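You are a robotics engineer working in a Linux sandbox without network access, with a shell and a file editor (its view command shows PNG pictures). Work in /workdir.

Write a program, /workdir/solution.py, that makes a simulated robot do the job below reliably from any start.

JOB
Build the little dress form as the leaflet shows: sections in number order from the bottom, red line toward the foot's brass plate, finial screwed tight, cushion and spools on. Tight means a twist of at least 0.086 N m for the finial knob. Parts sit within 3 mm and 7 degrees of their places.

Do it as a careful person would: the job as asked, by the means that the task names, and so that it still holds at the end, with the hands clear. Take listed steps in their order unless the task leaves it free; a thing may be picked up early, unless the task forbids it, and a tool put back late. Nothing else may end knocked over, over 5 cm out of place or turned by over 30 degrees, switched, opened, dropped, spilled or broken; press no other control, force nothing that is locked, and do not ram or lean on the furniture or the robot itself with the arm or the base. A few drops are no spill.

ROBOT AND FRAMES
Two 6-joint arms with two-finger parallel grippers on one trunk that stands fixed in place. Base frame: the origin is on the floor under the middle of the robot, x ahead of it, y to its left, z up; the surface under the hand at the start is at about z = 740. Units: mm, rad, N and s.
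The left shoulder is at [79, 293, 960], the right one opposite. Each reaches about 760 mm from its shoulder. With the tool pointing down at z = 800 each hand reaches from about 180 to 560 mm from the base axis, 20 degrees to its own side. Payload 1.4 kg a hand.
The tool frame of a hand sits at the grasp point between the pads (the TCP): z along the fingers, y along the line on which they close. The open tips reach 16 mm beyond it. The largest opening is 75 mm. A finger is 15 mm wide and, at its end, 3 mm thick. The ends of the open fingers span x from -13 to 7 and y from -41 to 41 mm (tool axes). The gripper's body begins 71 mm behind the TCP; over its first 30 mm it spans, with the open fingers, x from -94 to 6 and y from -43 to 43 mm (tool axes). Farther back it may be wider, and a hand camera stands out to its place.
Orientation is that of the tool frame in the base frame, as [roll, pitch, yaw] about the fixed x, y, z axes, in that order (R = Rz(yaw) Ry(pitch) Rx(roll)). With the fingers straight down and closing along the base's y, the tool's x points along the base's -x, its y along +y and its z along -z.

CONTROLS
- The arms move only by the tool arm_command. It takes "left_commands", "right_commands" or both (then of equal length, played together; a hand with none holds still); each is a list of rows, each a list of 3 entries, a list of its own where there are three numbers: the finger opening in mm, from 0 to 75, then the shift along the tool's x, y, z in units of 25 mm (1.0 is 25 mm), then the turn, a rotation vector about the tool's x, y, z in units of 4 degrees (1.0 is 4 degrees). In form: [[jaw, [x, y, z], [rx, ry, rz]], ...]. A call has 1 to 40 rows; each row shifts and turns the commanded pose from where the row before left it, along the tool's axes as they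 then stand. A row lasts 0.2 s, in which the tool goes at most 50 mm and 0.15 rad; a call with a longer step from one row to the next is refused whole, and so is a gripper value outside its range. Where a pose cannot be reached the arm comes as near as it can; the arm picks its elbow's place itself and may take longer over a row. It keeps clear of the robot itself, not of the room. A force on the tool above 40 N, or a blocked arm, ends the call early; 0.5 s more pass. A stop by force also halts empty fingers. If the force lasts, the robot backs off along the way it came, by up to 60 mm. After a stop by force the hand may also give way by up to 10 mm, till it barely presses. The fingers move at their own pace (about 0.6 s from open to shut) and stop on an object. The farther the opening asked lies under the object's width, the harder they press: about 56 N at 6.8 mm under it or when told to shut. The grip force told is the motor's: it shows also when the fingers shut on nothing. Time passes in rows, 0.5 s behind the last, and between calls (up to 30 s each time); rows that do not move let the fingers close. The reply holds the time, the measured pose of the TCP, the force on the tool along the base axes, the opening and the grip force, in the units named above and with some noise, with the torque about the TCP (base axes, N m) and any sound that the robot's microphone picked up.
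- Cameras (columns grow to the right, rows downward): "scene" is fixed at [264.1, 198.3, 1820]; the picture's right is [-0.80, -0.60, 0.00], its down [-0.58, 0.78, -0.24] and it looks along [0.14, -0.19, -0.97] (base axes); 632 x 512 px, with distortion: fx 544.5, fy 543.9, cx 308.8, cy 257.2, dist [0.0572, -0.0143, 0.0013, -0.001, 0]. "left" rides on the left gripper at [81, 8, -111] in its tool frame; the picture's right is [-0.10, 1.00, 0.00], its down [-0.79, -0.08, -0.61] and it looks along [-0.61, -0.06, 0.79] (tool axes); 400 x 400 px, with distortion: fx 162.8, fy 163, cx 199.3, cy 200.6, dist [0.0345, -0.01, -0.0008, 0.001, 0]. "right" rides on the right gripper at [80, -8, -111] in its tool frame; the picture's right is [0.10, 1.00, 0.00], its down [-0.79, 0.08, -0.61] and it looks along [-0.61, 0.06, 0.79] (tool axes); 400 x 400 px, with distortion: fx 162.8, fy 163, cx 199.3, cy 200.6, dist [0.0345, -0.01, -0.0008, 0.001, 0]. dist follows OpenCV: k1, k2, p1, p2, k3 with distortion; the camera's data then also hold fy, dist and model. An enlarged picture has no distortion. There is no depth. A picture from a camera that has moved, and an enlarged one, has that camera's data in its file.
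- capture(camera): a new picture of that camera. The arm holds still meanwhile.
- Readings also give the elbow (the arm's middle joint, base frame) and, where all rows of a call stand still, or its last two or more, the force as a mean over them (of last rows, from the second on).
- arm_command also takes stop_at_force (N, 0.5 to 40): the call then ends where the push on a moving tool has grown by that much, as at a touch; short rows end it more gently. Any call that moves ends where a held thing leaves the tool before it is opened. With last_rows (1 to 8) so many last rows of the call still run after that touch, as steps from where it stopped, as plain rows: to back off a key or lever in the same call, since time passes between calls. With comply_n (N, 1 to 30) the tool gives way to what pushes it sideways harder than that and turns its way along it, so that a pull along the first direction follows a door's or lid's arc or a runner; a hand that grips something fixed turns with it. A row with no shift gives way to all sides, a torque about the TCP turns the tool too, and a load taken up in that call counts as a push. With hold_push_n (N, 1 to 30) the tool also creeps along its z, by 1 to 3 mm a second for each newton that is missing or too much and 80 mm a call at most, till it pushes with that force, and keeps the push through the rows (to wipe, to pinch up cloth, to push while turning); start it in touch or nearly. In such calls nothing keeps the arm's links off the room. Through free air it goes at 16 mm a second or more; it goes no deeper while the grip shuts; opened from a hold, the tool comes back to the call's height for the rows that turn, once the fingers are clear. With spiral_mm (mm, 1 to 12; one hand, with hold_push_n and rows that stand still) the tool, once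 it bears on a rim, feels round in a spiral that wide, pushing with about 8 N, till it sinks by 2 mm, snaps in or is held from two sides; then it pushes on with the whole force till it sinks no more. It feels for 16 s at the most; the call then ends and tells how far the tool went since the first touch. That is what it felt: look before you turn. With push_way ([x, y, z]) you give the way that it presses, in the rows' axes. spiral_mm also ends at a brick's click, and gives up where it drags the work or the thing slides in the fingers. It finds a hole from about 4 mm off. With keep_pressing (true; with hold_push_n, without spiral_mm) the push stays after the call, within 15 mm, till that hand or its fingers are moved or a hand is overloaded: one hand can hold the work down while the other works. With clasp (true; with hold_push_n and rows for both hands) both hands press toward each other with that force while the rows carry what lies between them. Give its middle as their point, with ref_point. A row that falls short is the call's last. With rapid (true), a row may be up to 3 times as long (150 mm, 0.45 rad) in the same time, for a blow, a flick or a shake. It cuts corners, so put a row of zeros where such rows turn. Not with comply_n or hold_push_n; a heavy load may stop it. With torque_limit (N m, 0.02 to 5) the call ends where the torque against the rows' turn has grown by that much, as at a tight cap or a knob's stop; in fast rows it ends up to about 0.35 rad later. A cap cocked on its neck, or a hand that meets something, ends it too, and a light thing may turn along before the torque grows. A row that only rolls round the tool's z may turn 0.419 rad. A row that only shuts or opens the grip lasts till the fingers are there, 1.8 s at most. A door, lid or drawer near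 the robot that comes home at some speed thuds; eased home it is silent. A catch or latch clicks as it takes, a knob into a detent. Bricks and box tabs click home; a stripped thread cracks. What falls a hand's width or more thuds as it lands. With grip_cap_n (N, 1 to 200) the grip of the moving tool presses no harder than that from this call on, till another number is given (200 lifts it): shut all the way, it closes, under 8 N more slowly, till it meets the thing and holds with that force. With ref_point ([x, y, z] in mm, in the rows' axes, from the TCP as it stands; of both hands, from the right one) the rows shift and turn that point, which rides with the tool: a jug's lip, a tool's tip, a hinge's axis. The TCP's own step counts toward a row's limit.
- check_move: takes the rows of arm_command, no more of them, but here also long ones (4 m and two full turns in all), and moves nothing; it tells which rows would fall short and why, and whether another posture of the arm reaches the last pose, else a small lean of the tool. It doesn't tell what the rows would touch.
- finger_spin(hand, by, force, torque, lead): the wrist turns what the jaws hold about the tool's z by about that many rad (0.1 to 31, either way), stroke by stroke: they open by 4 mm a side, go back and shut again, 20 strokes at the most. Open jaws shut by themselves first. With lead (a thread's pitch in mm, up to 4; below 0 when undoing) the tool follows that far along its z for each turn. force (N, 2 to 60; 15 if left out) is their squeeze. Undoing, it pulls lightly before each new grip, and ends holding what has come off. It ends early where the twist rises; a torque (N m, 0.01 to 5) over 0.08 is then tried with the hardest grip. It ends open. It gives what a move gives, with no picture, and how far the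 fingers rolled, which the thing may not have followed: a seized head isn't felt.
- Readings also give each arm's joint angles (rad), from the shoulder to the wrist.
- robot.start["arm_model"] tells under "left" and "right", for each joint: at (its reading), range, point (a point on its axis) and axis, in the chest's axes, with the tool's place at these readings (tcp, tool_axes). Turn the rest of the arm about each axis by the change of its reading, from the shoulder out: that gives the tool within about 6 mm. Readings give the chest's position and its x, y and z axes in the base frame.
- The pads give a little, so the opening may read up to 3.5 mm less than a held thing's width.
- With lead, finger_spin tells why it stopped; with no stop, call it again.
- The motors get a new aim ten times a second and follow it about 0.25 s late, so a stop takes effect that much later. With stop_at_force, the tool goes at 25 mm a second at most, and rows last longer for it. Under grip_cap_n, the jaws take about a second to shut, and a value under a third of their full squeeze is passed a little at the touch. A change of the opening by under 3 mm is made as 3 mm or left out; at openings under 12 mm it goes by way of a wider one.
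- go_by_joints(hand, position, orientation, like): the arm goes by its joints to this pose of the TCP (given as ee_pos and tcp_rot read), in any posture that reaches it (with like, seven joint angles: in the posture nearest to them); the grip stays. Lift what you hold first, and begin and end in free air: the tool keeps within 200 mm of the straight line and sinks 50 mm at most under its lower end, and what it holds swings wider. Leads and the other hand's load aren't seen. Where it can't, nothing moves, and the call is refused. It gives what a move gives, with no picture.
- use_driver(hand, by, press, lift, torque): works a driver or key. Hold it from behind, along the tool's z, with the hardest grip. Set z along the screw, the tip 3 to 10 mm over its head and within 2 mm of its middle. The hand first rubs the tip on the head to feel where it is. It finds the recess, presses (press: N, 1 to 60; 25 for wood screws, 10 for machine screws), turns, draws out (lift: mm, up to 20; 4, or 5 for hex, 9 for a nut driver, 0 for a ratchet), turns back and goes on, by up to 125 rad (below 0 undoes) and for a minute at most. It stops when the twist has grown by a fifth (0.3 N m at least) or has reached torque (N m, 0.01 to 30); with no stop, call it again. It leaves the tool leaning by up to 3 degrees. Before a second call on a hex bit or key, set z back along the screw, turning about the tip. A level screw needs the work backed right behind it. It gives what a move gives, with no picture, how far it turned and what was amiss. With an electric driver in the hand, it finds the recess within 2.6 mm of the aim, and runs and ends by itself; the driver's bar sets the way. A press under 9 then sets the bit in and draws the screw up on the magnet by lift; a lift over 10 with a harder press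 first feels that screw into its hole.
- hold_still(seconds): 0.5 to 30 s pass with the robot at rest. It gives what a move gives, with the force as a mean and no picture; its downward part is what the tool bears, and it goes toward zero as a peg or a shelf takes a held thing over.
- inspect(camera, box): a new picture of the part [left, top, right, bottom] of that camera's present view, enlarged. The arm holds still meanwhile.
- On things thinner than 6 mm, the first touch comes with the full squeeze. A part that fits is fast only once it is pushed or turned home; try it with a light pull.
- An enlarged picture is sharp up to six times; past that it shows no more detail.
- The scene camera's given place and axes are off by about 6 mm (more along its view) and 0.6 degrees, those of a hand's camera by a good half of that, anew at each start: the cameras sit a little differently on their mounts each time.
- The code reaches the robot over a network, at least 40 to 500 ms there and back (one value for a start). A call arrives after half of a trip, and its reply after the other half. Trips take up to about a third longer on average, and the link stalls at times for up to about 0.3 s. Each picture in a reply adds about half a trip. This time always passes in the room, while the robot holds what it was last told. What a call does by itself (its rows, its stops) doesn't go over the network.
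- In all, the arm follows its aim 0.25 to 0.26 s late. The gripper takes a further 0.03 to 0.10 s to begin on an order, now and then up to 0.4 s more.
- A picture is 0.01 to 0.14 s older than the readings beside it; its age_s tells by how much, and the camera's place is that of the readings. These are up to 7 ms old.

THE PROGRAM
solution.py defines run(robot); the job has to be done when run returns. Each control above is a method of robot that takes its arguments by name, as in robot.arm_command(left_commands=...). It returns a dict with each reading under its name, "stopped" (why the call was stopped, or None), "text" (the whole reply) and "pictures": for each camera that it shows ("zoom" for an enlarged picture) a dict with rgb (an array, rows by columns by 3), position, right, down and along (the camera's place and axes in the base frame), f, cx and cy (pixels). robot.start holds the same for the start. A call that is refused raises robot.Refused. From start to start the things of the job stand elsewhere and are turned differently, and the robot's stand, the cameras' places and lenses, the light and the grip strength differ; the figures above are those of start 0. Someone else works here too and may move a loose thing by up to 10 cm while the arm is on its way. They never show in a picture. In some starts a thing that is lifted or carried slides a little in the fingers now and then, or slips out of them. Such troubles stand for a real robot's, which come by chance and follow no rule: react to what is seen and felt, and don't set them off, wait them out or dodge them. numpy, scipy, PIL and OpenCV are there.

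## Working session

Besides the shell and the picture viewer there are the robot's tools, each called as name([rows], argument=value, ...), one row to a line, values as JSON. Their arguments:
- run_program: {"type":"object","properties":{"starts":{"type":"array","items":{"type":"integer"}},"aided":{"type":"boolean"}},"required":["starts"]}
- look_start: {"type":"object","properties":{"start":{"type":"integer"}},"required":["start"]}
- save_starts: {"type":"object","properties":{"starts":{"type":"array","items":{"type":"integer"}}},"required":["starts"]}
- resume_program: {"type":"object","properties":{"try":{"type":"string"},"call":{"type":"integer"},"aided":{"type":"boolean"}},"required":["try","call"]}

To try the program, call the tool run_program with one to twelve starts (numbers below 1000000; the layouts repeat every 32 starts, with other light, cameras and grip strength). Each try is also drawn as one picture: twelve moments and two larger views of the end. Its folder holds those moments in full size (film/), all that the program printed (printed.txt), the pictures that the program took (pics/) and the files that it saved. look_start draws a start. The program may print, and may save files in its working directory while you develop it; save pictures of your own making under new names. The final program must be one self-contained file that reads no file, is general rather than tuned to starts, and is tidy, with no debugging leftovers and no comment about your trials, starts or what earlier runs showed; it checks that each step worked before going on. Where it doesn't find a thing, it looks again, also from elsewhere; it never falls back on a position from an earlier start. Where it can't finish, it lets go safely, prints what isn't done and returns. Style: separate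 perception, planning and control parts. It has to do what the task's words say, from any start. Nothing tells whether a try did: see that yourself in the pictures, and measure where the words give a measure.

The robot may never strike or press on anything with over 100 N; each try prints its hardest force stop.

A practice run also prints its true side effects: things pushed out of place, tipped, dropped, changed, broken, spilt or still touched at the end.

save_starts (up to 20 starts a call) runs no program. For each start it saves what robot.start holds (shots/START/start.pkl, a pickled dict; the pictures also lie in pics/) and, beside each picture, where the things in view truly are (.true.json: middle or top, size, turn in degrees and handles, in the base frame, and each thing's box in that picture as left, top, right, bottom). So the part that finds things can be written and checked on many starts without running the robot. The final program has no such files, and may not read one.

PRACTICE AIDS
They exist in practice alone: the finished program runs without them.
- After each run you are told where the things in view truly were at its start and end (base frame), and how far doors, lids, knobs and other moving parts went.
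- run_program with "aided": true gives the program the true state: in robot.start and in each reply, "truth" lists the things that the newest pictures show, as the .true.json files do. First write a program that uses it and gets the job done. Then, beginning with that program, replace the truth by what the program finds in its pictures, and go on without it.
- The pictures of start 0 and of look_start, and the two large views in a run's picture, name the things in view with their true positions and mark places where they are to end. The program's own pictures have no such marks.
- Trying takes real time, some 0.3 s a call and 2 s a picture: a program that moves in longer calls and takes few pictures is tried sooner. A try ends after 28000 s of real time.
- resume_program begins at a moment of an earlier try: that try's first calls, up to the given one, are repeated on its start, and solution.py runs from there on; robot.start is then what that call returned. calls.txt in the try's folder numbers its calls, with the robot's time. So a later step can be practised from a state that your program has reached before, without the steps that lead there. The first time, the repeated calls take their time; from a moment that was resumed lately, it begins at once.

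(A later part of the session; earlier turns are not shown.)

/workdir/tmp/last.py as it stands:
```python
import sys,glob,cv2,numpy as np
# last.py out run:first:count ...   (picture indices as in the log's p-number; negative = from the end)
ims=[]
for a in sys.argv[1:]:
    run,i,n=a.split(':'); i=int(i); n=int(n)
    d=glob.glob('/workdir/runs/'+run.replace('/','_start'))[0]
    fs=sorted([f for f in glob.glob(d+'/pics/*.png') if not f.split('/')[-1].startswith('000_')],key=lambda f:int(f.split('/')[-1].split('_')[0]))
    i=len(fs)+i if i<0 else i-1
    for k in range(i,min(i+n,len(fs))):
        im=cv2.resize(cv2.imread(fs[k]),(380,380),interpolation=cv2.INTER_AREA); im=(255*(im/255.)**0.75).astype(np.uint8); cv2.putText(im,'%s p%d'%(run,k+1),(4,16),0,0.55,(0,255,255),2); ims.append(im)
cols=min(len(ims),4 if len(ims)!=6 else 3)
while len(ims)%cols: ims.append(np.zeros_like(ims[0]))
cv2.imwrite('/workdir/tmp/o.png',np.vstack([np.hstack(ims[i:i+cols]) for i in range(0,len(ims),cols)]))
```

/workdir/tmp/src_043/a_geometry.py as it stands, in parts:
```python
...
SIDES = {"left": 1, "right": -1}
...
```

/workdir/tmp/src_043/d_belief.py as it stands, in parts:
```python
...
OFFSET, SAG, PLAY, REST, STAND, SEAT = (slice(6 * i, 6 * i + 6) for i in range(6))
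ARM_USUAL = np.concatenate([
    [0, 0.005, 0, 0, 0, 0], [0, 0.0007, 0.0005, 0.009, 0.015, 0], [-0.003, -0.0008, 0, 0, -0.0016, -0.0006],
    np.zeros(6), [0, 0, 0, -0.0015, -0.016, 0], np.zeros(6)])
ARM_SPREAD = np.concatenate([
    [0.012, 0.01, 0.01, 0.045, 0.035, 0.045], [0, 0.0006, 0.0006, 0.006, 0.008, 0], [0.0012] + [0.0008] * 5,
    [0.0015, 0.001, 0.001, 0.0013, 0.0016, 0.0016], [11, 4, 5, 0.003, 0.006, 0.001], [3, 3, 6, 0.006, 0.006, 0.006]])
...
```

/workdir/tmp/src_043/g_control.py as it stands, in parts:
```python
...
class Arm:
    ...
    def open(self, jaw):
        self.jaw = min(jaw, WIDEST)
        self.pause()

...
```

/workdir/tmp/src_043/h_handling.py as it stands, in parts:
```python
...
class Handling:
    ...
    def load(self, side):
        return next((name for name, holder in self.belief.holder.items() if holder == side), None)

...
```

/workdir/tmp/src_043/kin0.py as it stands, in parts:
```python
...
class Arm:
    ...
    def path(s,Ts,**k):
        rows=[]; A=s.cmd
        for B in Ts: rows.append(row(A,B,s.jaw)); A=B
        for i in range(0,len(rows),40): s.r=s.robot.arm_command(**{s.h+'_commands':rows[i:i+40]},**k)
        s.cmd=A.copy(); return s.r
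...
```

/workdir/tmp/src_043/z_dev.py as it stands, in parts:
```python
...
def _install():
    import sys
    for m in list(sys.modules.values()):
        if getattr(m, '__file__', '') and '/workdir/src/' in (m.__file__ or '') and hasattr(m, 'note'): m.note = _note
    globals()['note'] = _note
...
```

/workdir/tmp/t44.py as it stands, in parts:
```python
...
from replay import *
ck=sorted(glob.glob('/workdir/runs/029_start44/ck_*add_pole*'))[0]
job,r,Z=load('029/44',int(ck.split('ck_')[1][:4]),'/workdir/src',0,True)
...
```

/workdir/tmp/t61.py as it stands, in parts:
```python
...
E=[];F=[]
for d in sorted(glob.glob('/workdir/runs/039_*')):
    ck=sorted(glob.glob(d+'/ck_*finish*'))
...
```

View /workdir/tmp/o.png

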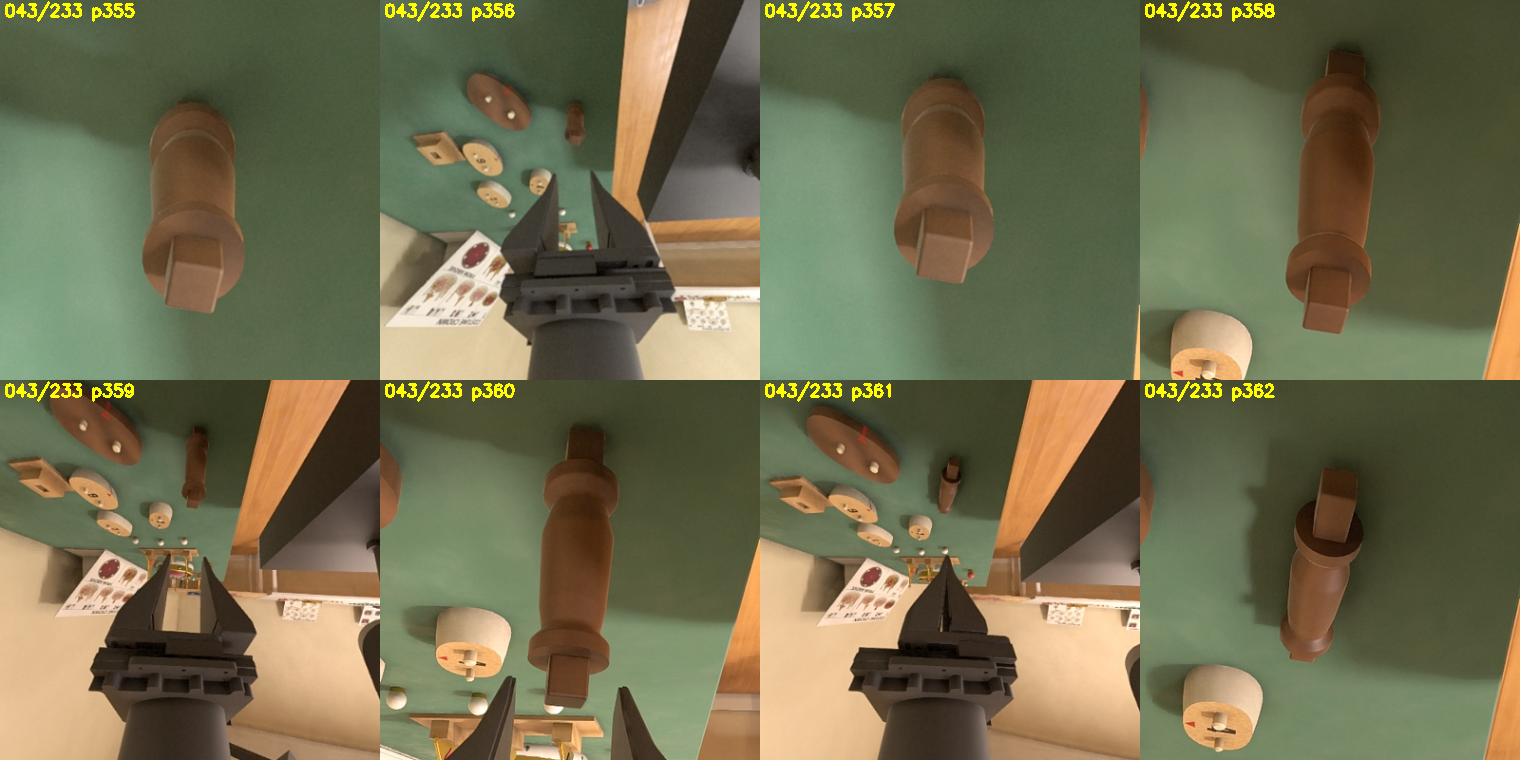

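```bash
cd /workdir && cat > tmp/t62.py <<'EOF'
import sys,glob,pickle,numpy as np
sys.path.insert(0,'/workdir/src')
from j_job import *
np.set_printoptions(precision=1,suppress=True,linewidth=200)
for a in sys.argv[1:]:
    d=glob.glob('/workdir/runs/'+a.replace('/','_start'))[0]
    f=sorted(glob.glob(d+'/ck_*add_pole*'))[0]; st=pickle.load(open(f,'rb'))
    for s in SIDES:
        z=(st['belief']['arm'][s]-ARM_USUAL)/np.maximum(ARM_SPREAD,1e-9)
        print(a,s[0],'off',z[OFFSET],'sag',z[SAG][1:5],'stand',z[STAND],'seat',z[SEAT])
EOF
python3 tmp/t62.py 043/233 043/224 043/226 043/229; grep -n "=====\|SETBACK" runs/043_start238/log.txt | grep -v "make_handy" | cut -c1-110 | head -50
```

```text
043/233 l off [ 0.7  0.   0.3 -0.1 -1.2  0.2] sag [-0.1  1.3 -0.3  0.2] stand [-0.8  0.1 -0.3 -0.3 -1.1  0.1] seat [-0.9 -0.6  0.5 -0.3 -0.9 -0.1]
043/233 r off [ 1.9  1.   0.2  0.5  0.7 -1.2] sag [-0.2 -0.2 -0.1 -0. ] stand [ 0.9  2.   0.1  0.5 -1.1  0.2] seat [ 0.9 -1.2 -0.1  1.   0.2 -1.5]
043/224 l off [1.1 0.5 0.1 0.1 0.4 1.1] sag [-0.2 -0.4 -0.3 -0.2] stand [ 0.2  0.3  0.3  1.  -0.2  0.1] seat [ 0.9 -1.  -0.6  1.   1.3 -0.3]
043/224 r off [-0.3 -0.6 -1.1 -0.9 -1.2  0.4] sag [ 0.3 -0.6  0.1 -0.5] stand [-0.7 -0.2 -0.1  0.3  0.7 -0. ] seat [ 0.6 -0.2 -1.3  0.2  0.3  1.1]
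043/226 l off [ 0.4  0.1  0.5  0.1 -0.6  0.6] sag [-0.3 -0.6 -0.3 -0.3] stand [ 0.1  0.3  0.1 -0.1 -0.   0. ] seat [ 0.  -0.1 -0.1 -0.5  0.3  1. ]
043/226 r off [-0.3  0.6 -1.   0.9 -1.3 -0.2] sag [ 0.1 -0.2 -0.2  0.1] stand [ 1.1  0.4 -0.3 -0.5 -0.  -0. ] seat [-1.   0.  -0.2 -0.2  0.4  0.4]
043/229 l off [ 0.5  0.2 -0.3 -0.7  0.9  0.5] sag [-0.4 -0.5 -0.  -1.1] stand [-0.1  0.3  0.4  1.   0.8  0. ] seat [-0.2 -0.2 -0.2 -1.1 -0.6 -0.3]
043/229 r off [-0.6 -1.4  0.2  1.3 -0.1 -0.4] sag [ 0.4 -0.7 -0.4 -0. ] stand [ 1.7  0.3 -0.4  0.8  1.9 -0. ] seat [-0.2 -1.  -0.5 -0.3  0.  -0.3]
226:[c138 p75 t213] ===== stage hem board 
247:[c157 p82 t262] ===== stage section 2 
273:[c182 p89 t315] ===== place_foot foot 
373:[c262 p113 t504] SETBACK the fingers didn't close on the section 1 
388:[c278 p117 t532] SETBACK the fingers didn't close on the section 1 
401:[c294 p121 t563] SETBACK the fingers didn't close on the section 1 
419:[c314 p125 t606] SETBACK the fingers didn't close on the section 7 
440:[c331 p129 t640] SETBACK the fingers didn't close on the section 7 
458:[c345 p133 t666] SETBACK the fingers didn't close on the section 7 
471:[c356 p136 t689] SETBACK there is no room to take the cushion 
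505:[c388 p144 t762] SETBACK no hand can take the cushion 
509:[c391 p145 t768] ===== add blue spool 
566:[c440 p160 t906] ===== add cushion 
570:[c440 p160 t906] SETBACK no hand can take the cushion 
573:[c443 p161 t912] ===== add cushion 
577:[c443 p161 t912] SETBACK no hand can take the cushion 
580:[c445 p162 t915] ===== add cushion 
584:[c445 p162 t915] SETBACK no hand can take the cushion 
587:[c447 p163 t919] ===== add cushion 
591:[c447 p163 t919] SETBACK no hand can take the cushion 
594:[c449 p164 t922] ===== add cushion 
598:[c449 p164 t922] SETBACK no hand can take the cushion 
601:[c451 p165 t926] ===== add cushion 
605:[c451 p165 t926] SETBACK no hand can take the cushion 
608:[c453 p166 t929] ===== add cushion 
612:[c453 p166 t929] SETBACK no hand can take the cushion 
615:[c455 p167 t932] ===== add cushion 
619:[c455 p167 t932] SETBACK no hand can take the cushion 
622:[c457 p168 t936] ===== add cushion 
```

```bash
cd /workdir && sed -n 1,432p src/f_planning.py
```

```text
from e_eyes import *

# ======================================================================================================
# Planning
# ======================================================================================================

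# Each part in the leaflet's order: its place on the foot, and how far above that it starts to engage.
PLACES = {"foot": (shift(0, 0, 0), 0.0), "blue spool": (shift(-PIN, 0, 12), 34.4), "cushion": (shift(0, 0, 12), 20.0),
          "yellow spool": (shift(PIN, 0, 12), 34.4), "pole": (shift(0, 0, 14), 18.0),
          "hem board": (shift(0, 0, 94), 12.7),
          **{name: (shift(0, 0, 112 + SECTION * i), PEG) for i, name in enumerate(SECTIONS + ["shoulder"])},
          "neck": (shift(0, 0, 280), 25.8), "finial": (shift(0, 0, 298), 7.8)}
ORDER = list(PLACES)
TILTS = (0.1, 0.25, 0.38, 0.48, 0.58, 0.68, 0.76, 0.82, 0.87, 0.92, 0.97, 1.02, 1.05, 1.08, 1.13, 1.18, 1.23, 1.3)
AZIMUTHS = np.arange(24) * math.tau / 24
HOVER = 45.0
# Fingers that close along a steeper slope than this have the part lying on the lower one.
MOST_ROLL = 0.55
# The middle of a wrist camera's housing, and how far that stands out sideways and downward.
CAMERA_BODY, CAMERA_RADIUS, CAMERA_DEPTH = (0, 0, -6), 21.0, 17.0

Hold = collections.namedtuple("Hold", "height cost azimuths x roll", defaults=(AZIMUTHS, 0.0, 0.0))
Grasp = collections.namedtuple("Grasp", "hand width opening cost")
Move = collections.namedtuple("Move", "name way side grasp target cost")
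Strokes = collections.namedtuple("Strokes", "side grasp first last")


def holds_of(name, firm):
    """Where a part can be pinched. The first hold is the firm one; those with a roll reach the farthest."""
    lengthwise, square_on, base = [0, math.pi], np.arange(4) * math.pi / 2, SHAPES[name].height - PEG
    pegs = [Hold(base + height, cost - r / 2, x=x, roll=roll)
            for x, r in PEGS for height, cost, roll in ((1.2, 5, 0), (2.2, 8, 0.3))]
    spool = [Hold(12, 0), Hold(18, 0.5), Hold(24, 1.5), Hold(27, 4)]
    holds = {
        "foot": [Hold(14.5, 0, square_on)],
        "pole": [Hold(82.2, 1, square_on), Hold(58, 0)],
        "blue spool": spool, "yellow spool": spool,
        "cushion": [Hold(3, 0), Hold(7, 1.5)],
        "neck": [Hold(3, 0), Hold(7, 0.5), Hold(11, 1.5)],
        "finial": [Hold(2.8, 0), Hold(14, 0.5), Hold(18, 5, roll=0.55)],
        "hem board": [Hold(4, 0, lengthwise), *pegs],
        "shoulder": [Hold(24, 0), Hold(30, 1), Hold(37, 2)],
    }.get(name, [Hold(3, 0, lengthwise), *pegs])
    return holds[:1] if firm else holds


@functools.lru_cache(None)
def grasps_of(name, side, firm):
    """Hand poses in the frame of an upright part. Firm ones are good for building with, and for lifting the foot."""
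    grasps, skin = [], SHAPES[name].skin
    for height, cost, azimuths, x, roll in holds_of(name, firm):
        within = skin[(skin[:, 2] > height - 0.5) & (skin[:, 2] < height + 16)]
        if x or name == "foot":
            within = within[norm(within[:, :2] - [x, 0], axis=1) < 15]
        if name == "foot":
            within = np.pad(square(10), ((0, 0), (0, 1)))
        tilts = TILTS[:4] if firm and name == "foot" else TILTS[-8:] if roll else TILTS
        for azimuth in azimuths:
            across = (within - [x, 0, 0]) @ rz(azimuth)[:, 1]
            width, middle = np.ptp(across), (across.min() + across.max()) / 2
            shorts = [0.0] if firm or width < 25 or name == "pole" else [0.0, 0.12 * width, 0.22 * width]
            for tilt, short, turn in itertools.product(tilts, shorts, {roll, -roll}):
                if width < WIDEST - 7 and (not short or tilt > 0.7):
                    past = -0.5 if x and roll else 6 * math.sin(tilt) - 8 * math.cos(tilt) - short
                    edge = [x, 0, height] + rz(azimuth) @ [past, middle, 0]
                    hand = tool(edge, azimuth, tilt) @ pose(rz(turn)) @ shift(-FINGER_FRONT, 0, -TIP)
                    grasps.append(Grasp(hand, width, min(width + (8 if roll else 20), WIDEST),
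                                        cost + 20 * short / width + 2 * abs(tilt - 0.4)))
    return [grasp for grasp in grasps if headroom(side, grasp.hand, grasp.opening, low=True) > 3]


def grasps_when_fallen(name, side, T):
    """Hand poses with level fingers, in the frame of a part that lies at a pose. Narrow places are the best."""
    centre, grasps = carry(T, SHAPES[name].centre), []
    points = carry(T, SHAPES[name].skin) - centre
    axis = T[:3, 2] if abs(T[2, 2]) < 0.85 else T[:3, 0]
    shares = (0, -0.2, 0.2) + {"pole": (-0.33, 0.33), "shoulder": (-0.5, 0.5)}.get(name, ())
    for azimuth in math.atan2(axis[1], axis[0]) + AZIMUTHS[::2 if name in ROUND and T[2, 2] < -0.85 else 6]:
        turned = points @ rz(azimuth)
        for x in np.ptp(turned[:, 0]) * np.array(shares):
            within = turned[abs(turned[:, 0] - x) < 8]
            width, (_, y, z) = np.ptp(within[:, 1]), (within.min(0) + within.max(0)) / 2
            for tilt, height in itertools.product((-0.7, -0.6, -0.45, -0.3, -0.15, 0.1, 0.4, 0.6, 0.75, 0.88), (0, 4)):
                hand = tool(centre + rz(azimuth) @ [x, y, z + height], azimuth, tilt) @ shift(-1, 0, -9)
                if width < WIDEST - 7 and headroom(side, shift(0, 0, -TABLE) @ hand, width + 20, low=True) > 3:
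                    cost = abs(x) / 15 + height / 4 + width / 12
                    grasps.append(Grasp(inv(T) @ hand, width, min(width + 20, WIDEST), cost))
    return grasps


def hooks_of_cushion():
    """Poses of a shut hand, rolled on its side, with a fingertip just over the far half of the cushion."""
    ways = itertools.product(AZIMUTHS, (0, 6, -6, 11, -11), (0.9, 1.0, 1.1, 1.2), (1.57, -1.57))
    return [Grasp(tool(rz(azimuth) @ [21, aside, 23.2], azimuth, tilt) @ pose(rz(roll), -UP * TIP),
                  0.0, 0.0, 5 + 3 * tilt + abs(aside) / 8) for azimuth, aside, tilt, roll in ways]


def headroom(side, T, gap, low):
    """How far a hand, at one or many poses, stays above the plane z = 0. With low, the fingertips may touch it."""
    corners = [(x, y * (gap / 2 + w), z, 1) for x, w, z in ((7, 3, TIP), (-4.5, 3, TIP), (-94, 23, -53), (12, 23, -58))
               for y in (-1, 1)] + [MOUNT[side] @ [*CAMERA_BODY, 1]]
    return (T[..., 2, :] @ np.array(corners).T + ([30 * low] * 4 + [0] * 4 + [-CAMERA_DEPTH])).min(-1)


def box_distance(*beyond):
    """Distance to a box, from how far points lie beyond it along each axis."""
    beyond = np.array(beyond)
    return np.sqrt((np.maximum(beyond, 0) ** 2).sum(0)) + np.minimum(beyond.max(0), 0)


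def rod_distance(points, a, b, radius):
    share = np.clip((points - a) @ (b - a) / ((b - a) @ (b - a)), 0, 1)
    return norm(points - a - share[:, None] * (b - a), axis=1) - radius


def finger_distance(points, gap):
    """Distance from points in the tool's frame to the fingers."""
    x, y, z = points.T
    levels, *faces = np.array(FINGER).T
    back, inner, outer = (np.interp(z, levels, face) for face in faces)
    y = abs(y) - gap / 2
    return box_distance(np.maximum(x - FINGER_FRONT, 0.74 * (back - x)), np.maximum(inner - y, y - outer),
                        np.maximum(z - TIP, levels[0] - z))


def body_distance(points, side, gap):
    """Distance from points in the tool's frame to the palm, the motor and the camera."""
    x, y, z = points.T
    palm = box_distance(abs(x + 42) - 52, abs(y) - max(45, gap / 2 + 24), abs(z + 80) - 22)
    motor = rod_distance(points, np.array([-44, 0, -101.0]), -HAND, 36)
    camera = carry(MOUNT[side], CAMERA_BODY)
    stalk = rod_distance(points, np.array([-20, 0, -135.0]), camera, 9)
    return np.min([palm, motor, stalk, norm(points - camera, axis=1) - CAMERA_RADIUS], 0)


def own_body():
    """Points on the bench that the arms stand on, and on their columns."""
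    across = np.arange(-520, 520, 9)
    bench = [(163, y, z) for y in across for z in range(760, 857, 9)]
    bench += [(x, y, 857) for y in across for x in range(64, 164, 9)]
    return np.vstack([bench] + [np.pad(disc(60), ((0, 0), (0, 1))) + shoulder + UP * z
                                for shoulder in SHOULDER.values() for z in range(-100, 50, 12)])


class Room:
    """The things to keep clear of, as points."""

    def __init__(self, belief, fixtures, things):
        self.belief = belief
        self.points = np.vstack([fixtures] + [carry(T, SHAPES[name].skin) for name, T in things])
        self.tall = self.points[self.points[:, 2] > TABLE + 70][::3]

    def clearance(self, side, q, gap, load=None, low=False):
        """The least distance from an arm and its load (name, pose in the hand) to anything.

        With low, the fingertips and the load may come down to the table.
        """
        T = self.belief.hand(side, q)
        offsets = self.points - carry(T, [0, 0, -70])
        points = carry(inv(T), self.points[np.einsum("ij,ij->i", offsets, offsets) < 190 ** 2])
        least = [60.0, headroom(side, shift(0, 0, -TABLE) @ T, gap, low)]
        if len(points):
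            least += [finger_distance(points, gap).min(), body_distance(points, side, gap).min() - 3]
        if load and not low:
            shape = SHAPES[load[0]]
            least.append(carry(T @ load[1], shape.vertices)[:, 2].min() - TABLE)
            if len(points):
                x, y, z = carry(inv(load[1]), points).T
                a, b, c = np.maximum(shape.high, -shape.low)
                rim = (np.hypot(x / a, y / b) - 1.05) * b
                least.append(box_distance(rim, np.maximum(z - c, -z)).min())
        if len(self.tall):
            _, _, elbow, wrist, knuckle, _ = chain(side, q)[1]
            least += [rod_distance(self.tall, a, b, 48).min() for a, b in ((elbow, wrist), (wrist, knuckle))]
        return min(least)

    def reaches(self, side, T, gap, rise):
        """The clearance on the way straight down to a tool pose from a height; below zero if out of reach."""
        least = 60.0
        for height in (0, rise, rise / 2):
            q, margin = self.belief.readings_for(side, shift(0, 0, height) @ T)
            if margin < 0.03:
                return -1.0
            least = min(least, self.clearance(side, q, gap, low=True), 4 + 60 * margin)
            if least < 0:
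                break
        return least

    def route(self, side, start, goal, gap, load=None):
        """Joint postures that lead from start to goal clear of everything, or None.

        The shortest way through a web of postures is checked leg by leg, and a blocked leg is taken out of the web.
        """
        random = np.random.default_rng(0)
        for wanted, strays in ((24, 0), (12, 20), (5, 40)):
            nodes = [start, goal] + [posture(side, bearing, 250, 1000, 0, 0.3) for bearing in (-0.5, 0.0, 0.5)]
            for end in (start, goal):
                T = forward(side, end)
                inward = (SHOULDER[side] - T[:3, 3]) * [1, 1, 0]
                steps = [inward * pull + UP * rise for pull in (0, 0.15, 0.35) for rise in (0, 35, 90, 160, 250)][1:]
                steps += list(random.normal(size=(strays, 3)) * 35 + 0.08 * inward + UP * 35)
                nodes += [q for q, margin in (joints(side, shift(*step) @ T) for step in steps) if margin > 0.05]
            room = np.array([self.clearance(side, q, gap, load) for q in nodes])
            marks = np.array([carry(forward(side, q), [(0, 0, 0), (80, 0, -110), (-90, 0, -60)]) for q in nodes])
            lengths = norm(marks[:, None] - marks[None], axis=3).max(2)
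            usable = (room > wanted) | (np.arange(len(nodes)) < 2)
            web = (lengths + 15) * np.outer(usable, usable)

            @functools.lru_cache(None)
            def free(a, b):
                shares = np.linspace(0, 1, int(lengths[a, b] / (6 + wanted / 2)) + 3)[1:-1]
                return all(self.clearance(side, nodes[a] + share * (nodes[b] - nodes[a]), gap, load)
                           >= min(wanted, room[a] - 2 + 0.15 * share * lengths[a, b],
                                  room[b] - 2 + 0.15 * (1 - share) * lengths[a, b])
                           for share in shares[np.argsort(abs(shares - 0.5))])

            while (onward := dijkstra(web, indices=1, return_predecessors=True)[1])[0] >= 0:
                way = [0]
                while way[-1] != 1:
                    way.append(onward[way[-1]])
                blocked = next(((a, b) for a, b in zip(way, way[1:]) if not free(a, b)), None)
                if blocked is None:
                    return [nodes[i] for i in way[1:]]
                web[blocked], web[blocked[::-1]] = 0, 0
        return None


def lookout_pose(side, bearing, distance, height, turn, tilt):
    """The pose of a hand at a bearing and distance from its shoulder; the right arm mirrors the left."""
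    sign = SIDES[side]
    position = SHOULDER[side] * [1, 1, 0] + rz(sign * bearing) @ [distance, 0, height]
    return tool(position, sign * (bearing + turn), tilt)


def posture(side, *lookout):
    return joints(side, lookout_pose(side, *lookout))[0]


def crowding(clearance):
    """What it costs to work with little room."""
    return 12 / clearance if clearance > 3 else math.inf


class Planner:
    """Chooses the site for the form, and which hand takes a part how and where to."""

    def __init__(self, belief, top, fixtures):
        self.belief, self.fixtures = belief, np.vstack([fixtures, own_body()])
        self.free = cv2.distanceTransform(top.astype(np.uint8), cv2.DIST_L2, 5) * CELL
        sites = [standing(x, y, -math.pi / 2) for x in (345, 330, 360) for y in (0, -25, 25, -50, 50)]
        rim = np.pad(oval(100, 70), ((0, 0), (0, 1)))
        self.site = max(sites, key=lambda T: min(self.elbow_room(carry(T, rim)).min(), 20))

    def elbow_room(self, points):
        """How far points of the table are from its edges and from things that aren't parts."""
        return self.free[cells_of(points)]

    def room(self, *left_out, ghosts=()):
        """The room as believed, with ghosts of parts where they are to end."""
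        things = [(name, T) for name, T in self.belief.poses.items()
                  if name not in left_out and name not in self.belief.holder]
        return Room(self.belief, self.fixtures, things + [(name, self.site @ PLACES[name][0]) for name in ghosts])

    def in_the_way(self, name):
        """Whether a part lies where the foot is to stand or where the hands work round it."""
        x, y, _ = carry(inv(self.site) @ self.belief.where(name), SHAPES[name].vertices).T
        return np.hypot(x / 112, y / 85).min() < (1.6 if name == "pole" else 1)

    def neighbours(self, name):
        """The parts that lie near a part or near the hand's way to it, nearest first."""
        now = self.belief.where(name)[:3, 3]
        inward = min(((shoulder - now) * [1, 1, 0] for shoulder in SHOULDER.values()), key=norm)
        gaps = {other: rod_distance(T[None, :3, 3], now, now + inward * 90 / norm(inward), SHAPES[other].radius)[0]
                for other, T in self.belief.poses.items() if other != name}
        return sorted((other for other in gaps if gaps[other] < SHAPES[name].radius + 45), key=gaps.get)

    def places_on_form(self, name):
        """The poses, all alike, in which a part may end."""
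        if name == "foot":
            return [(standing(*self.site[:2, 3], -math.pi / 2), 0.0), (standing(*self.site[:2, 3], math.pi / 2), 8.0)]
        turns = 24 if name in ROUND else 4 if name == "pole" else 1
        return [(self.site @ PLACES[name][0] @ pose(rz(math.tau * k / turns)), 0.0) for k in range(turns)]

    def places_inward(self, name, side):
        """Poses nearer to a shoulder to which a part can be slid without meeting anything."""
        shape, now = SHAPES[name], self.belief.where(name)
        inward = (SHOULDER[side] - now[:3, 3]) * [1, 1, 0]
        others, places = cKDTree(self.room(name).points[:, :2]), []
        for length, swing in itertools.product((90, 60, 35), (0, 0.35, -0.35, 0.7, -0.7)):
            step = rz(swing) @ inward * length / norm(inward)
            swept = np.vstack([carry(now, shape.vertices) + step * share for share in np.linspace(0.2, 1, 9)])
            if norm(inward) > 540 and others.query(swept[:, :2])[0].min() > 10 and self.elbow_room(swept).min() > 5:
                places.append((shift(*step) @ now, abs(swing) + 60 / length))
        return places

    def places_on_table(self, name, side, away_from=None, radius=None):
        """Free spots near a part or at a radius from the shoulder, and turns there, that suit building with it."""
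        shape, now = SHAPES[name], self.belief.where(name)
        spots = MAP_POINTS[::8, ::8].reshape(-1, 3)
        away = spots - SHOULDER[side]
        distance, bearing = norm(away[:, :2], axis=1), np.arctan2(away[:, 1], away[:, 0])
        others = self.room(name, ghosts=["foot"]).points
        others = cKDTree(others[others[:, 2] < TABLE + 60, :2])
        space = np.minimum(others.query(spots[:, :2], distance_upper_bound=200)[0], self.elbow_room(spots))
        space -= shape.size / 2 if lean(now) > 0.5 else shape.radius
        unhandy = abs(distance - radius) / 50 if radius else abs(distance - 380) / 200
        costs = (norm(spots - now[:3, 3], axis=1) / 250 + 45 / np.clip(space, 1, 60) + unhandy
                 + np.maximum(260 - norm(spots - self.site[:3, 3], axis=1), 0) / 25)
        if away_from:
            costs[norm(spots - self.belief.where(away_from)[:3, 3], axis=1) < 230] = math.inf
        costs[(space < 18) | (distance < 230) | (distance > 540) | (abs(bearing) > 0.8)] = math.inf
        building = SIDES[side] * math.pi / 2 + heading(self.site)
        places = []
        for _ in range(10):
            best = costs.argmin()
            if costs[best] == math.inf:
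                break
            for turn in np.arange(-9, 9) * math.pi / 9:
                awkward = 0 if name in ROUND or name == "pole" else min(abs(turn) ** 3 / 3, 4)
                places.append((standing(*spots[best, :2], bearing[best] + turn - building), costs[best] + awkward))
            costs[norm(spots - spots[best], axis=1) < 50] = math.inf
        return places

    def places_leaning(self, name, side):
        """Ways to put down a part that isn't upright. Best are those from which it drops onto its underside.

        Next best is to leave it on its side the other way round: near with its top outward, or far with it inward.
        """
        shape, now, places = SHAPES[name], self.belief.where(name), []
        sense = 1 if now[:2, 2] @ (now[:3, 3] - SHOULDER[side])[:2] < 0 else -1
        spots = [(spot, cost, (spot[:3, 3] - SHOULDER[side])[:2])
                 for radius in (270, 440) for spot, cost in self.places_on_table(name, side, radius=radius)[:36]]
        for azimuth in math.atan2(now[2, 1], now[2, 0]) + AZIMUTHS[::2 if lean(now) > 2.6 else 24]:
            for slant in (0.0, 0.25, 0.5, 0.75, 1.0, 1.15, 1.3, 1.5, 1.75, lean(now)):
                rest = shape.resting(ry(-slant) @ rz(-azimuth))
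                end = slant and shape.topples(azimuth, slant + 0.1)
                for spot, cost, outward in spots:
                    awkward = sense * (3 * spot[:2, 0] @ outward / norm(outward) + (norm(outward) - 355) / 50)
                    lying = 20 + 3 * abs(end - 1.4) + 10 * (end > lean(now) - 1) + awkward
                    places.append((spot @ rest, 0.3 * cost + (lying if end else 5 * slant)))
        return places

    def choices(self, name, way, side, away_from):
        """The grasps, and the targets with their costs, for a way of moving a part."""
        if way == "fit":
            return grasps_of(name, side, True), self.places_on_form(name)
        if self.belief.fallen(name):
            targets = self.places_leaning(name, side) if way == "lift" else []
            return grasps_when_fallen(name, side, self.belief.where(name)), targets
        if way == "slide":
            grasps = grasps_of(name, side, False) if name == "foot" else hooks_of_cushion() if name == "cushion" else []
            return grasps, self.places_inward(name, side) if grasps else []
        return grasps_of(name, side, False), [] if name == "foot" else self.places_on_table(name, side, away_from)

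    def best_end(self, name, side, hand, width, fitting, targets, room, budget):
        """The cheapest of some targets for a part with a hand at a pose in its frame, and its cost."""
        rise = PLACES[name][1] + 14 if fitting and name != "foot" else 25
        ends, best = [], None
        hands = shift(0, 0, -TABLE) @ np.array([target for target, _ in targets]) @ hand
        possible = (headroom(side, hands, width + 12, low=True) > 3) & (abs(hands[:, 2, 1]) < MOST_ROLL)
        for target, cost in itertools.compress(targets, possible):
            if cost > budget or len(ends) > 40:
                continue
            q, margin = joints(side, shift(0, 0, rise) @ target @ hand)
            if fitting and name == "finial":
                margin = min(margin, joints(side, target @ pose(rz(-1.2), UP * rise) @ hand)[1])
            if margin > 0.02:
                tight = joints(side, shift(0, 0, rise + 25) @ target @ hand)[1] < 0.05
                ends.append((cost + 0.15 * q[5] ** 2 + 0.3 / (margin + 0.1) + 1.5 * tight, target))
        for cost, target in sorted(ends, key=lambda end: end[0])[:12]:
            if cost + 0.2 > budget:
                break
            cost += crowding(room.reaches(side, target @ hand, width + 12, rise))
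            if cost < budget:
                best, budget = target, cost
        return best, budget

    def plan(self, name, way, ghosts=(), shunned=(), away_from=None):
        """The best move to "fit" a part, or to "lift" or "slide" it to a handier spot; None if there is none."""
        now, skin = self.belief.where(name), SHAPES[name].skin
        room, best, best_cost = self.room(name, ghosts=ghosts), None, math.inf
        below = [ghost for ghost in ghosts if ORDER.index(ghost) < ORDER.index(name)]
        goal_room = self.room(name, ghosts=below) if way == "fit" else room
        for side in SIDES:
            grasps, targets = self.choices(name, way, side, away_from)
            targets, options = sorted(targets, key=lambda target: target[1]), []
            for grasp in grasps if targets else []:
                q, margin = joints(side, shift(*(SHOULDER[side] - now[:3, 3]) * [0.02, 0.02, 0]) @ now @ grasp.hand)
                if margin > 0:
                    again = sum(side == other.side and norm(grasp.hand[:3, :3] - other.grasp.hand[:3, :3]) < 0.3
                                for other in shunned)
                    options.append((grasp.cost + 0.15 * q[5] ** 2 + 0.2 / (margin + 0.1) + 2 * again, grasp))
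            for cost, grasp in sorted(options, key=lambda option: option[0]):
                if cost + targets[0][1] + 0.6 > best_cost:
                    break
                points = carry(inv(grasp.hand), skin)
                if min(finger_distance(points, grasp.opening).min() - 0.5 + 5 * abs((now @ grasp.hand)[2, 1]),
                       body_distance(points, side, grasp.opening).min() - 5) < 0:
                    continue
                overreach = max(STRETCHED - 0.25 - self.belief.readings_for(side, now @ grasp.hand)[0][2], 0)
                if overreach and way == "fit":
                    continue
                cost += 30 * overreach + crowding(room.reaches(side, now @ grasp.hand, grasp.opening, HOVER))
                if cost + targets[0][1] < best_cost:
                    target, extra = self.best_end(name, side, grasp.hand, grasp.width, way == "fit", targets,
                                                  goal_room, best_cost - cost)
                    if target is not None:
                        best, best_cost = Move(name, way, side, grasp, target, cost + extra), cost + extra
        note("plan", name, way, best and best.side, best_cost, best and math.acos(-(now @ best.grasp.hand)[2, 2]), best and lean(best.target))
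        return best

    def spot_for_load(self, name, side, gap):
        """Where on the table to put a part as it now sits in a hand; None if nowhere."""
        targets = sorted(self.places_on_table(name, side) + self.places_leaning(name, side), key=lambda end: end[1])
        hand = inv(self.belief.poses[name])
        return self.best_end(name, side, hand, gap, False, targets, self.room(), math.inf)[0] if targets else None

    def plan_strokes(self, side):
        """A grasp of the finial on the form, and the azimuths from and to which a hand can turn it."""
        centre = self.belief.where("finial")[:3, 3]
        bearing = math.atan2(*(centre - SHOULDER[side])[1::-1])
        options = []
        for grasp in grasps_of("finial", side, True):
            if abs(heading(grasp.hand @ pose(DOWN))) < 1e-3:
                poses = {swing: [pose(rz(bearing + sign * swing), centre + UP * rise) @ grasp.hand
                                 for sign in (1, 0, -1) for rise in (-6, 10)] for swing in (0.85, 0.7, 0.55, 0.4)}
                options += [(grasp.cost - 4 * swing, swing, grasp) for swing in poses
                            if all(self.belief.readings_for(side, T)[1] > 0.1 for T in poses[swing])]
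        if not options:
            return None
        _, swing, grasp = min(options, key=lambda option: option[0])
        return Strokes(side, grasp, bearing + swing, bearing - swing)
```

```bash
cd /workdir && sed -n 345,512p runs/043_start238/log.txt | grep -v "measure \(section [2-6]\|hem\|neck\|fin\|blue\|yell\|shou\|foot\)" | grep -v "settle\|again" | sed 's/  */ /g' | cut -c1-130 | head -120; python3 tmp/map.py 043/238 400
```

```text
[c248 p110 t463] ===== make_handy blue spool 
[c248 p110 t463] plan blue spool fit right 1.78 0.38 0.00 
[c248 p110 t463] ===== make_handy section 3 
[c248 p110 t463] plan section 3 fit right 4.01 0.38 0.00 
[c248 p110 t463] ===== make_handy shoulder 
[c248 p110 t463] plan shoulder fit left 3.09 0.58 0.00 
[c248 p110 t463] ===== make_handy hem board 
[c248 p110 t463] plan hem board fit right 1.54 0.38 0.00 
[c248 p110 t463] ===== make_handy section 2 
[c248 p110 t463] plan section 2 fit left 2.79 0.38 0.00 
[c248 p110 t463] ===== make_handy section 4 
[c248 p110 t463] plan section 4 fit left 3.03 0.38 0.00 
[c248 p110 t463] ===== make_handy yellow spool 
[c248 p110 t463] plan yellow spool fit right 1.76 0.38 0.00 
[c248 p110 t463] ===== make_handy neck 
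[c248 p110 t463] plan neck fit right 4.20 0.68 0.00 
[c248 p110 t463] ===== make_handy section 1 
[c248 p110 t463] plan section 1 fit None inf None None 
[c248 p110 t463] plan section 1 lift right 8.07 0.82 0.00 
[c248 p110 t463] plan section 1 slide None inf None None 
[c253 p111 t483] measure section 1 q=0.97 n=386 px=0.30 True 3.30 chi=8
[c259 p113 t498] measure section 1 q=0.97 n=361 px=0.31 True 1.79 chi=8
[c259 p113 t498] at [-0.9 0.6 -2.9] 
[c262 p113 t504] gripped section 1 gap 0.00 width 8.00 force [ 0.8 0.2 -1.2] moved [-0.1 0.3 0. ] 
[c262 p113 t504] SETBACK the fingers didn't close on the section 1 
[c266 p114 t509] measure section 1 q=0.08 n=12 px=0.95 False 1.26 chi=8
[c266 p114 t509] ===== make_handy section 1 
[c266 p114 t509] plan section 1 fit None inf None None 
[c266 p114 t509] plan section 1 lift right 8.21 0.76 0.00 
[c266 p114 t509] plan section 1 slide None inf None None 
[c270 p115 t516] measure section 1 q=0.49 n=195 px=0.29 False 3.21 chi=8
[c270 p115 t516] measure section 1 q=0.96 n=385 px=0.29 True 8.42 chi=8
[c275 p117 t527] measure section 1 q=0.95 n=358 px=0.30 True 1.92 chi=3
[c275 p117 t527] at [-0.9 -0. -2.7] 
[c278 p117 t532] gripped section 1 gap 0.00 width 7.73 force [-2.1 -0.4 0.9] moved [-0.3 1.5 -0.4] 
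[c278 p117 t532] SETBACK the fingers didn't close on the section 1 
[c282 p118 t538] measure section 1 q=0.91 n=128 px=0.99 True 1.24 chi=12
[c282 p118 t538] ===== make_handy section 1 
[c282 p118 t538] plan section 1 fit None inf None None 
[c282 p118 t538] plan section 1 lift right 8.12 0.88 0.00 
[c282 p118 t538] plan section 1 slide None inf None None 
[c286 p119 t545] measure section 1 q=0.96 n=381 px=0.30 True 3.20 chi=24
[c292 p121 t559] measure section 1 q=0.96 n=361 px=0.31 True 1.74 chi=8
[c292 p121 t559] at [ 0.9 -0.1 -2.7] 
[c294 p121 t563] gripped section 1 gap 0.00 width 7.73 force [-0.7 0.6 -0.5] moved [-0.4 -0.7 -0.4] 
[c294 p121 t563] SETBACK the fingers didn't close on the section 1 
[c299 p122 t571] measure section 1 q=0.41 n=64 px=0.90 False 1.35 chi=8
[c299 p122 t571] ===== make_handy section 7 
[c299 p122 t571] plan section 7 fit None inf None None 
[c299 p122 t571] plan section 7 lift right 7.80 0.68 0.00 
[c299 p122 t571] plan section 7 slide None inf None None 
[c303 p123 t580] measure section 7 q=0.90 n=356 px=0.28 True 3.12 chi=12
[c304 p124 t580] measure pole q=0.74 n=34 px=1.89 True 1.31 chi=20
[c304 p124 t580] measure cushion q=0.75 n=21 px=2.30 True 0.99 chi=2
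[c309 p125 t595] measure section 7 q=0.89 n=341 px=0.29 True 1.75 chi=7
[c309 p125 t595] at [-1.9 -1.2 -5.5] 
[c314 p125 t606] gripped section 7 gap 0.00 width 7.73 force [ 0.7 -0.3 1. ] moved [-1.1 0.2 -2.3] 
[c314 p125 t606] SETBACK the fingers didn't close on the section 7 
[c318 p126 t612] measure section 7 q=0.93 n=141 px=1.02 True 1.26 chi=18
[c318 p126 t612] measure pole q=0.83 n=41 px=1.85 True 1.10 chi=7
[c318 p126 t612] measure cushion q=0.64 n=18 px=2.25 True 0.96 chi=2
[c318 p126 t612] ===== make_handy section 1 
[c318 p126 t612] ===== make_handy section 7 
[c318 p126 t612] plan section 7 fit None inf None None 
[c318 p126 t612] plan section 7 lift right 7.99 0.82 0.00 
[c318 p126 t612] plan section 7 slide None inf None None 
[c322 p127 t619] measure section 7 q=0.89 n=351 px=0.28 True 3.03 chi=7
[c323 p128 t619] measure pole q=0.53 n=19 px=1.99 True 1.10 chi=11
[c323 p128 t619] measure cushion q=0.96 n=22 px=2.45 True 0.98 chi=2
[c328 p129 t634] measure section 7 q=0.89 n=338 px=0.29 True 1.69 chi=10
[c328 p129 t634] at [-4.5 -1.6 -5.7] 
[c331 p129 t640] gripped section 7 gap 0.00 width 8.00 force [-0.3 0.1 0.2] moved [ 0.1 -0.8 -1.7] 
[c331 p129 t640] SETBACK the fingers didn't close on the section 7 
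[c335 p130 t645] measure section 7 q=0.14 n=23 px=0.95 False 1.13 chi=1
[c335 p130 t645] measure pole q=0.82 n=37 px=1.99 True 1.25 chi=18
[c335 p130 t645] measure cushion q=0.86 n=19 px=2.45 True 1.01 chi=1
[c335 p130 t645] ===== make_handy section 7 
[c335 p130 t645] plan section 7 fit None inf None None 
[c335 p130 t645] plan section 7 lift right 8.15 0.68 0.00 
[c335 p130 t645] plan section 7 slide None inf None None 
[c339 p131 t652] measure section 7 q=0.03 n=11 px=0.27 False 3.14 chi=1
[c339 p131 t652] measure section 7 q=0.92 n=363 px=0.27 True 8.22 chi=10
[c340 p132 t652] measure pole q=0.76 n=45 px=1.64 True 1.45 chi=3
[c340 p132 t652] measure cushion q=0.53 n=24 px=1.93 True 0.94 chi=5
[c344 p133 t664] measure section 7 q=0.91 n=344 px=0.28 True 1.88 chi=1
[c344 p133 t664] at [ 0.1 0.8 -0.7] 
[c345 p133 t666] gripped section 7 gap 0.00 width 8.00 force [ 0.2 -0.2 2.4] moved [-1.3 1. -2. ] 
[c345 p133 t666] SETBACK the fingers didn't close on the section 7 
[c349 p134 t672] measure section 7 q=0.87 n=125 px=1.04 True 1.16 chi=4
[c349 p134 t672] measure pole q=0.86 n=68 px=1.32 True 1.10 chi=2
[c349 p134 t672] measure cushion q=0.56 n=34 px=1.49 True 0.82 chi=4
[c349 p134 t672] ===== make_handy section 7 
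[c349 p134 t672] ===== make_handy pole 
[c349 p134 t672] plan pole fit right 3.73 1.08 0.00 
[c349 p134 t672] ===== make_handy cushion 
[c349 p134 t672] plan cushion fit None inf None None 
[c349 p134 t672] plan cushion lift left 21.36 0.92 0.00 
[c349 p134 t672] plan cushion slide None inf None None 
[c355 p135 t689] measure cushion q=0.70 n=212 px=0.22 True 2.95 chi=1
[c356 p136 t689] measure pole q=0.89 n=53 px=1.17 True 1.27 chi=1
[c356 p136 t689] SETBACK there is no room to take the cushion 
[c360 p137 t696] measure section 7 q=0.80 n=63 px=1.65 True 2.16 chi=2
[c360 p137 t696] measure pole q=0.83 n=65 px=1.28 True 1.00 chi=2
[c360 p137 t696] measure cushion q=0.81 n=62 px=1.09 True 0.77 chi=3
[c360 p137 t696] ===== make_handy cushion 
[c360 p137 t696] plan cushion fit None inf None None 
[c360 p137 t696] plan cushion lift None inf None None 
[c360 p137 t696] plan cushion slide None inf None None 
[c360 p137 t696] plan pole lift right 4.79 1.05 0.00 
[c360 p137 t696] plan pole slide None inf None None 
[c366 p138 t714] measure pole q=0.79 n=241 px=0.35 True 2.78 chi=4
[c367 p139 t714] measure cushion q=0.69 n=56 px=1.10 True 1.32 chi=1
[c371 p140 t724] measure pole q=0.93 n=239 px=0.33 True 1.62 chi=9
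[c371 p140 t724] at [-1.7 -1.7 -4.8] 
[c375 p140 t734] gripped pole gap 22.20 width 20.50 force [0.4 0.2 0.4] moved [-0.8 -1.2 0.6] 
[c378 p141 t737] measure pole q=0.90 n=218 px=0.32 True 2.76 chi=2
[c378 p141 t737] lifted pole gap 22.20 force [ 0.6 -0.3 -0.5] moved [-2. 0.9 -0.2 0.1 0.1 -0. ] 
[c381 p142 t744] measure section 7 q=0.79 n=56 px=1.63 True 1.77 chi=15
[c381 p142 t744] measure cushion q=0.81 n=38 px=1.78 True 1.23 chi=3
[c382 p143 t744] measure pole q=0.85 n=201 px=0.33 True 2.02 chi=0
```

View /workdir/tmp/o2.png

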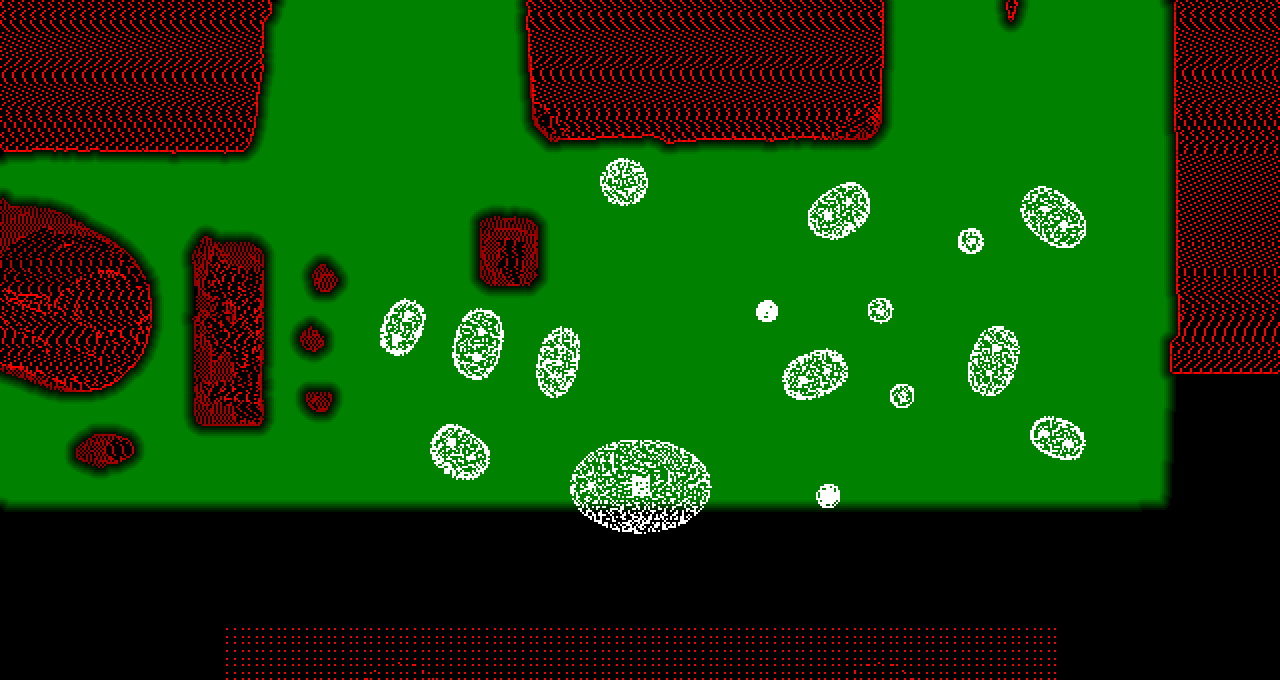

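```bash
cd /workdir && python3 tmp/last.py 043/238:113:1 043/238:117:1 043/238:121:1 043/238:125:1 043/238:129:1 043/238:133:1 043/238:135:2; sed -i 's/ck_\*add_pole\*/ck_*add_bluespool*/' tmp/t62.py; python3 tmp/t62.py 043/238; grep -h "gripped section.*width [78]\.\|gripped hem.*width [78]\.\|gripped section.*width 5\.\|gripped hem.*width 5\." runs/04[123]_*/log.txt | grep -o "gap [0-9.]* width [0-9.]*" | sort | uniq -c; grep -h fingers runs/043_start238/log.txt | head -4
```

```text
043/238 l off [-0.5  1.   0.1 -1.  -0.7 -0.5] sag [-0.1 -0.3 -0.1 -0.2] stand [ 0.   0.   0.6  0.3 -1.2 -0. ] seat [ 0.4 -0.1 -0.5 -0.2  0.2 -0.5]
043/238 r off [-0.2  0.8 -0.9 -2.3 -0.7  0.1] sag [-0.5 -0.2 -0.9 -3.8] stand [-1.2 -0.8  0.1 -0.4  0.3 -0. ] seat [-1.   0.3 -0.3  1.1 -0.7 -0.2]
      3 gap 0.00 width 7.73
      3 gap 0.00 width 8.00
      1 gap 4.00 width 5.31
      1 gap 4.20 width 5.31
      1 gap 4.20 width 5.50
      1 gap 4.30 width 5.50
      1 gap 6.20 width 7.73
      3 gap 6.20 width 8.00
      2 gap 6.30 width 7.73
      5 gap 6.40 width 7.73
      3 gap 6.50 width 7.73
      3 gap 6.50 width 8.00
      3 gap 6.60 width 7.73
      3 gap 6.60 width 8.00
      6 gap 6.70 width 7.73
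      5 gap 6.70 width 8.00
[c5 p1 t8] fingers left q=0.97 n=120 px=0.26  chi=1
[c18 p12 t23] fingers left q=1.00 n=119 px=0.26  chi=0
[c93 p58 t132] fingers right q=0.66 n=81 px=0.26  chi=3
[c100 p63 t142] fingers right q=0.58 n=68 px=0.26  chi=2
```

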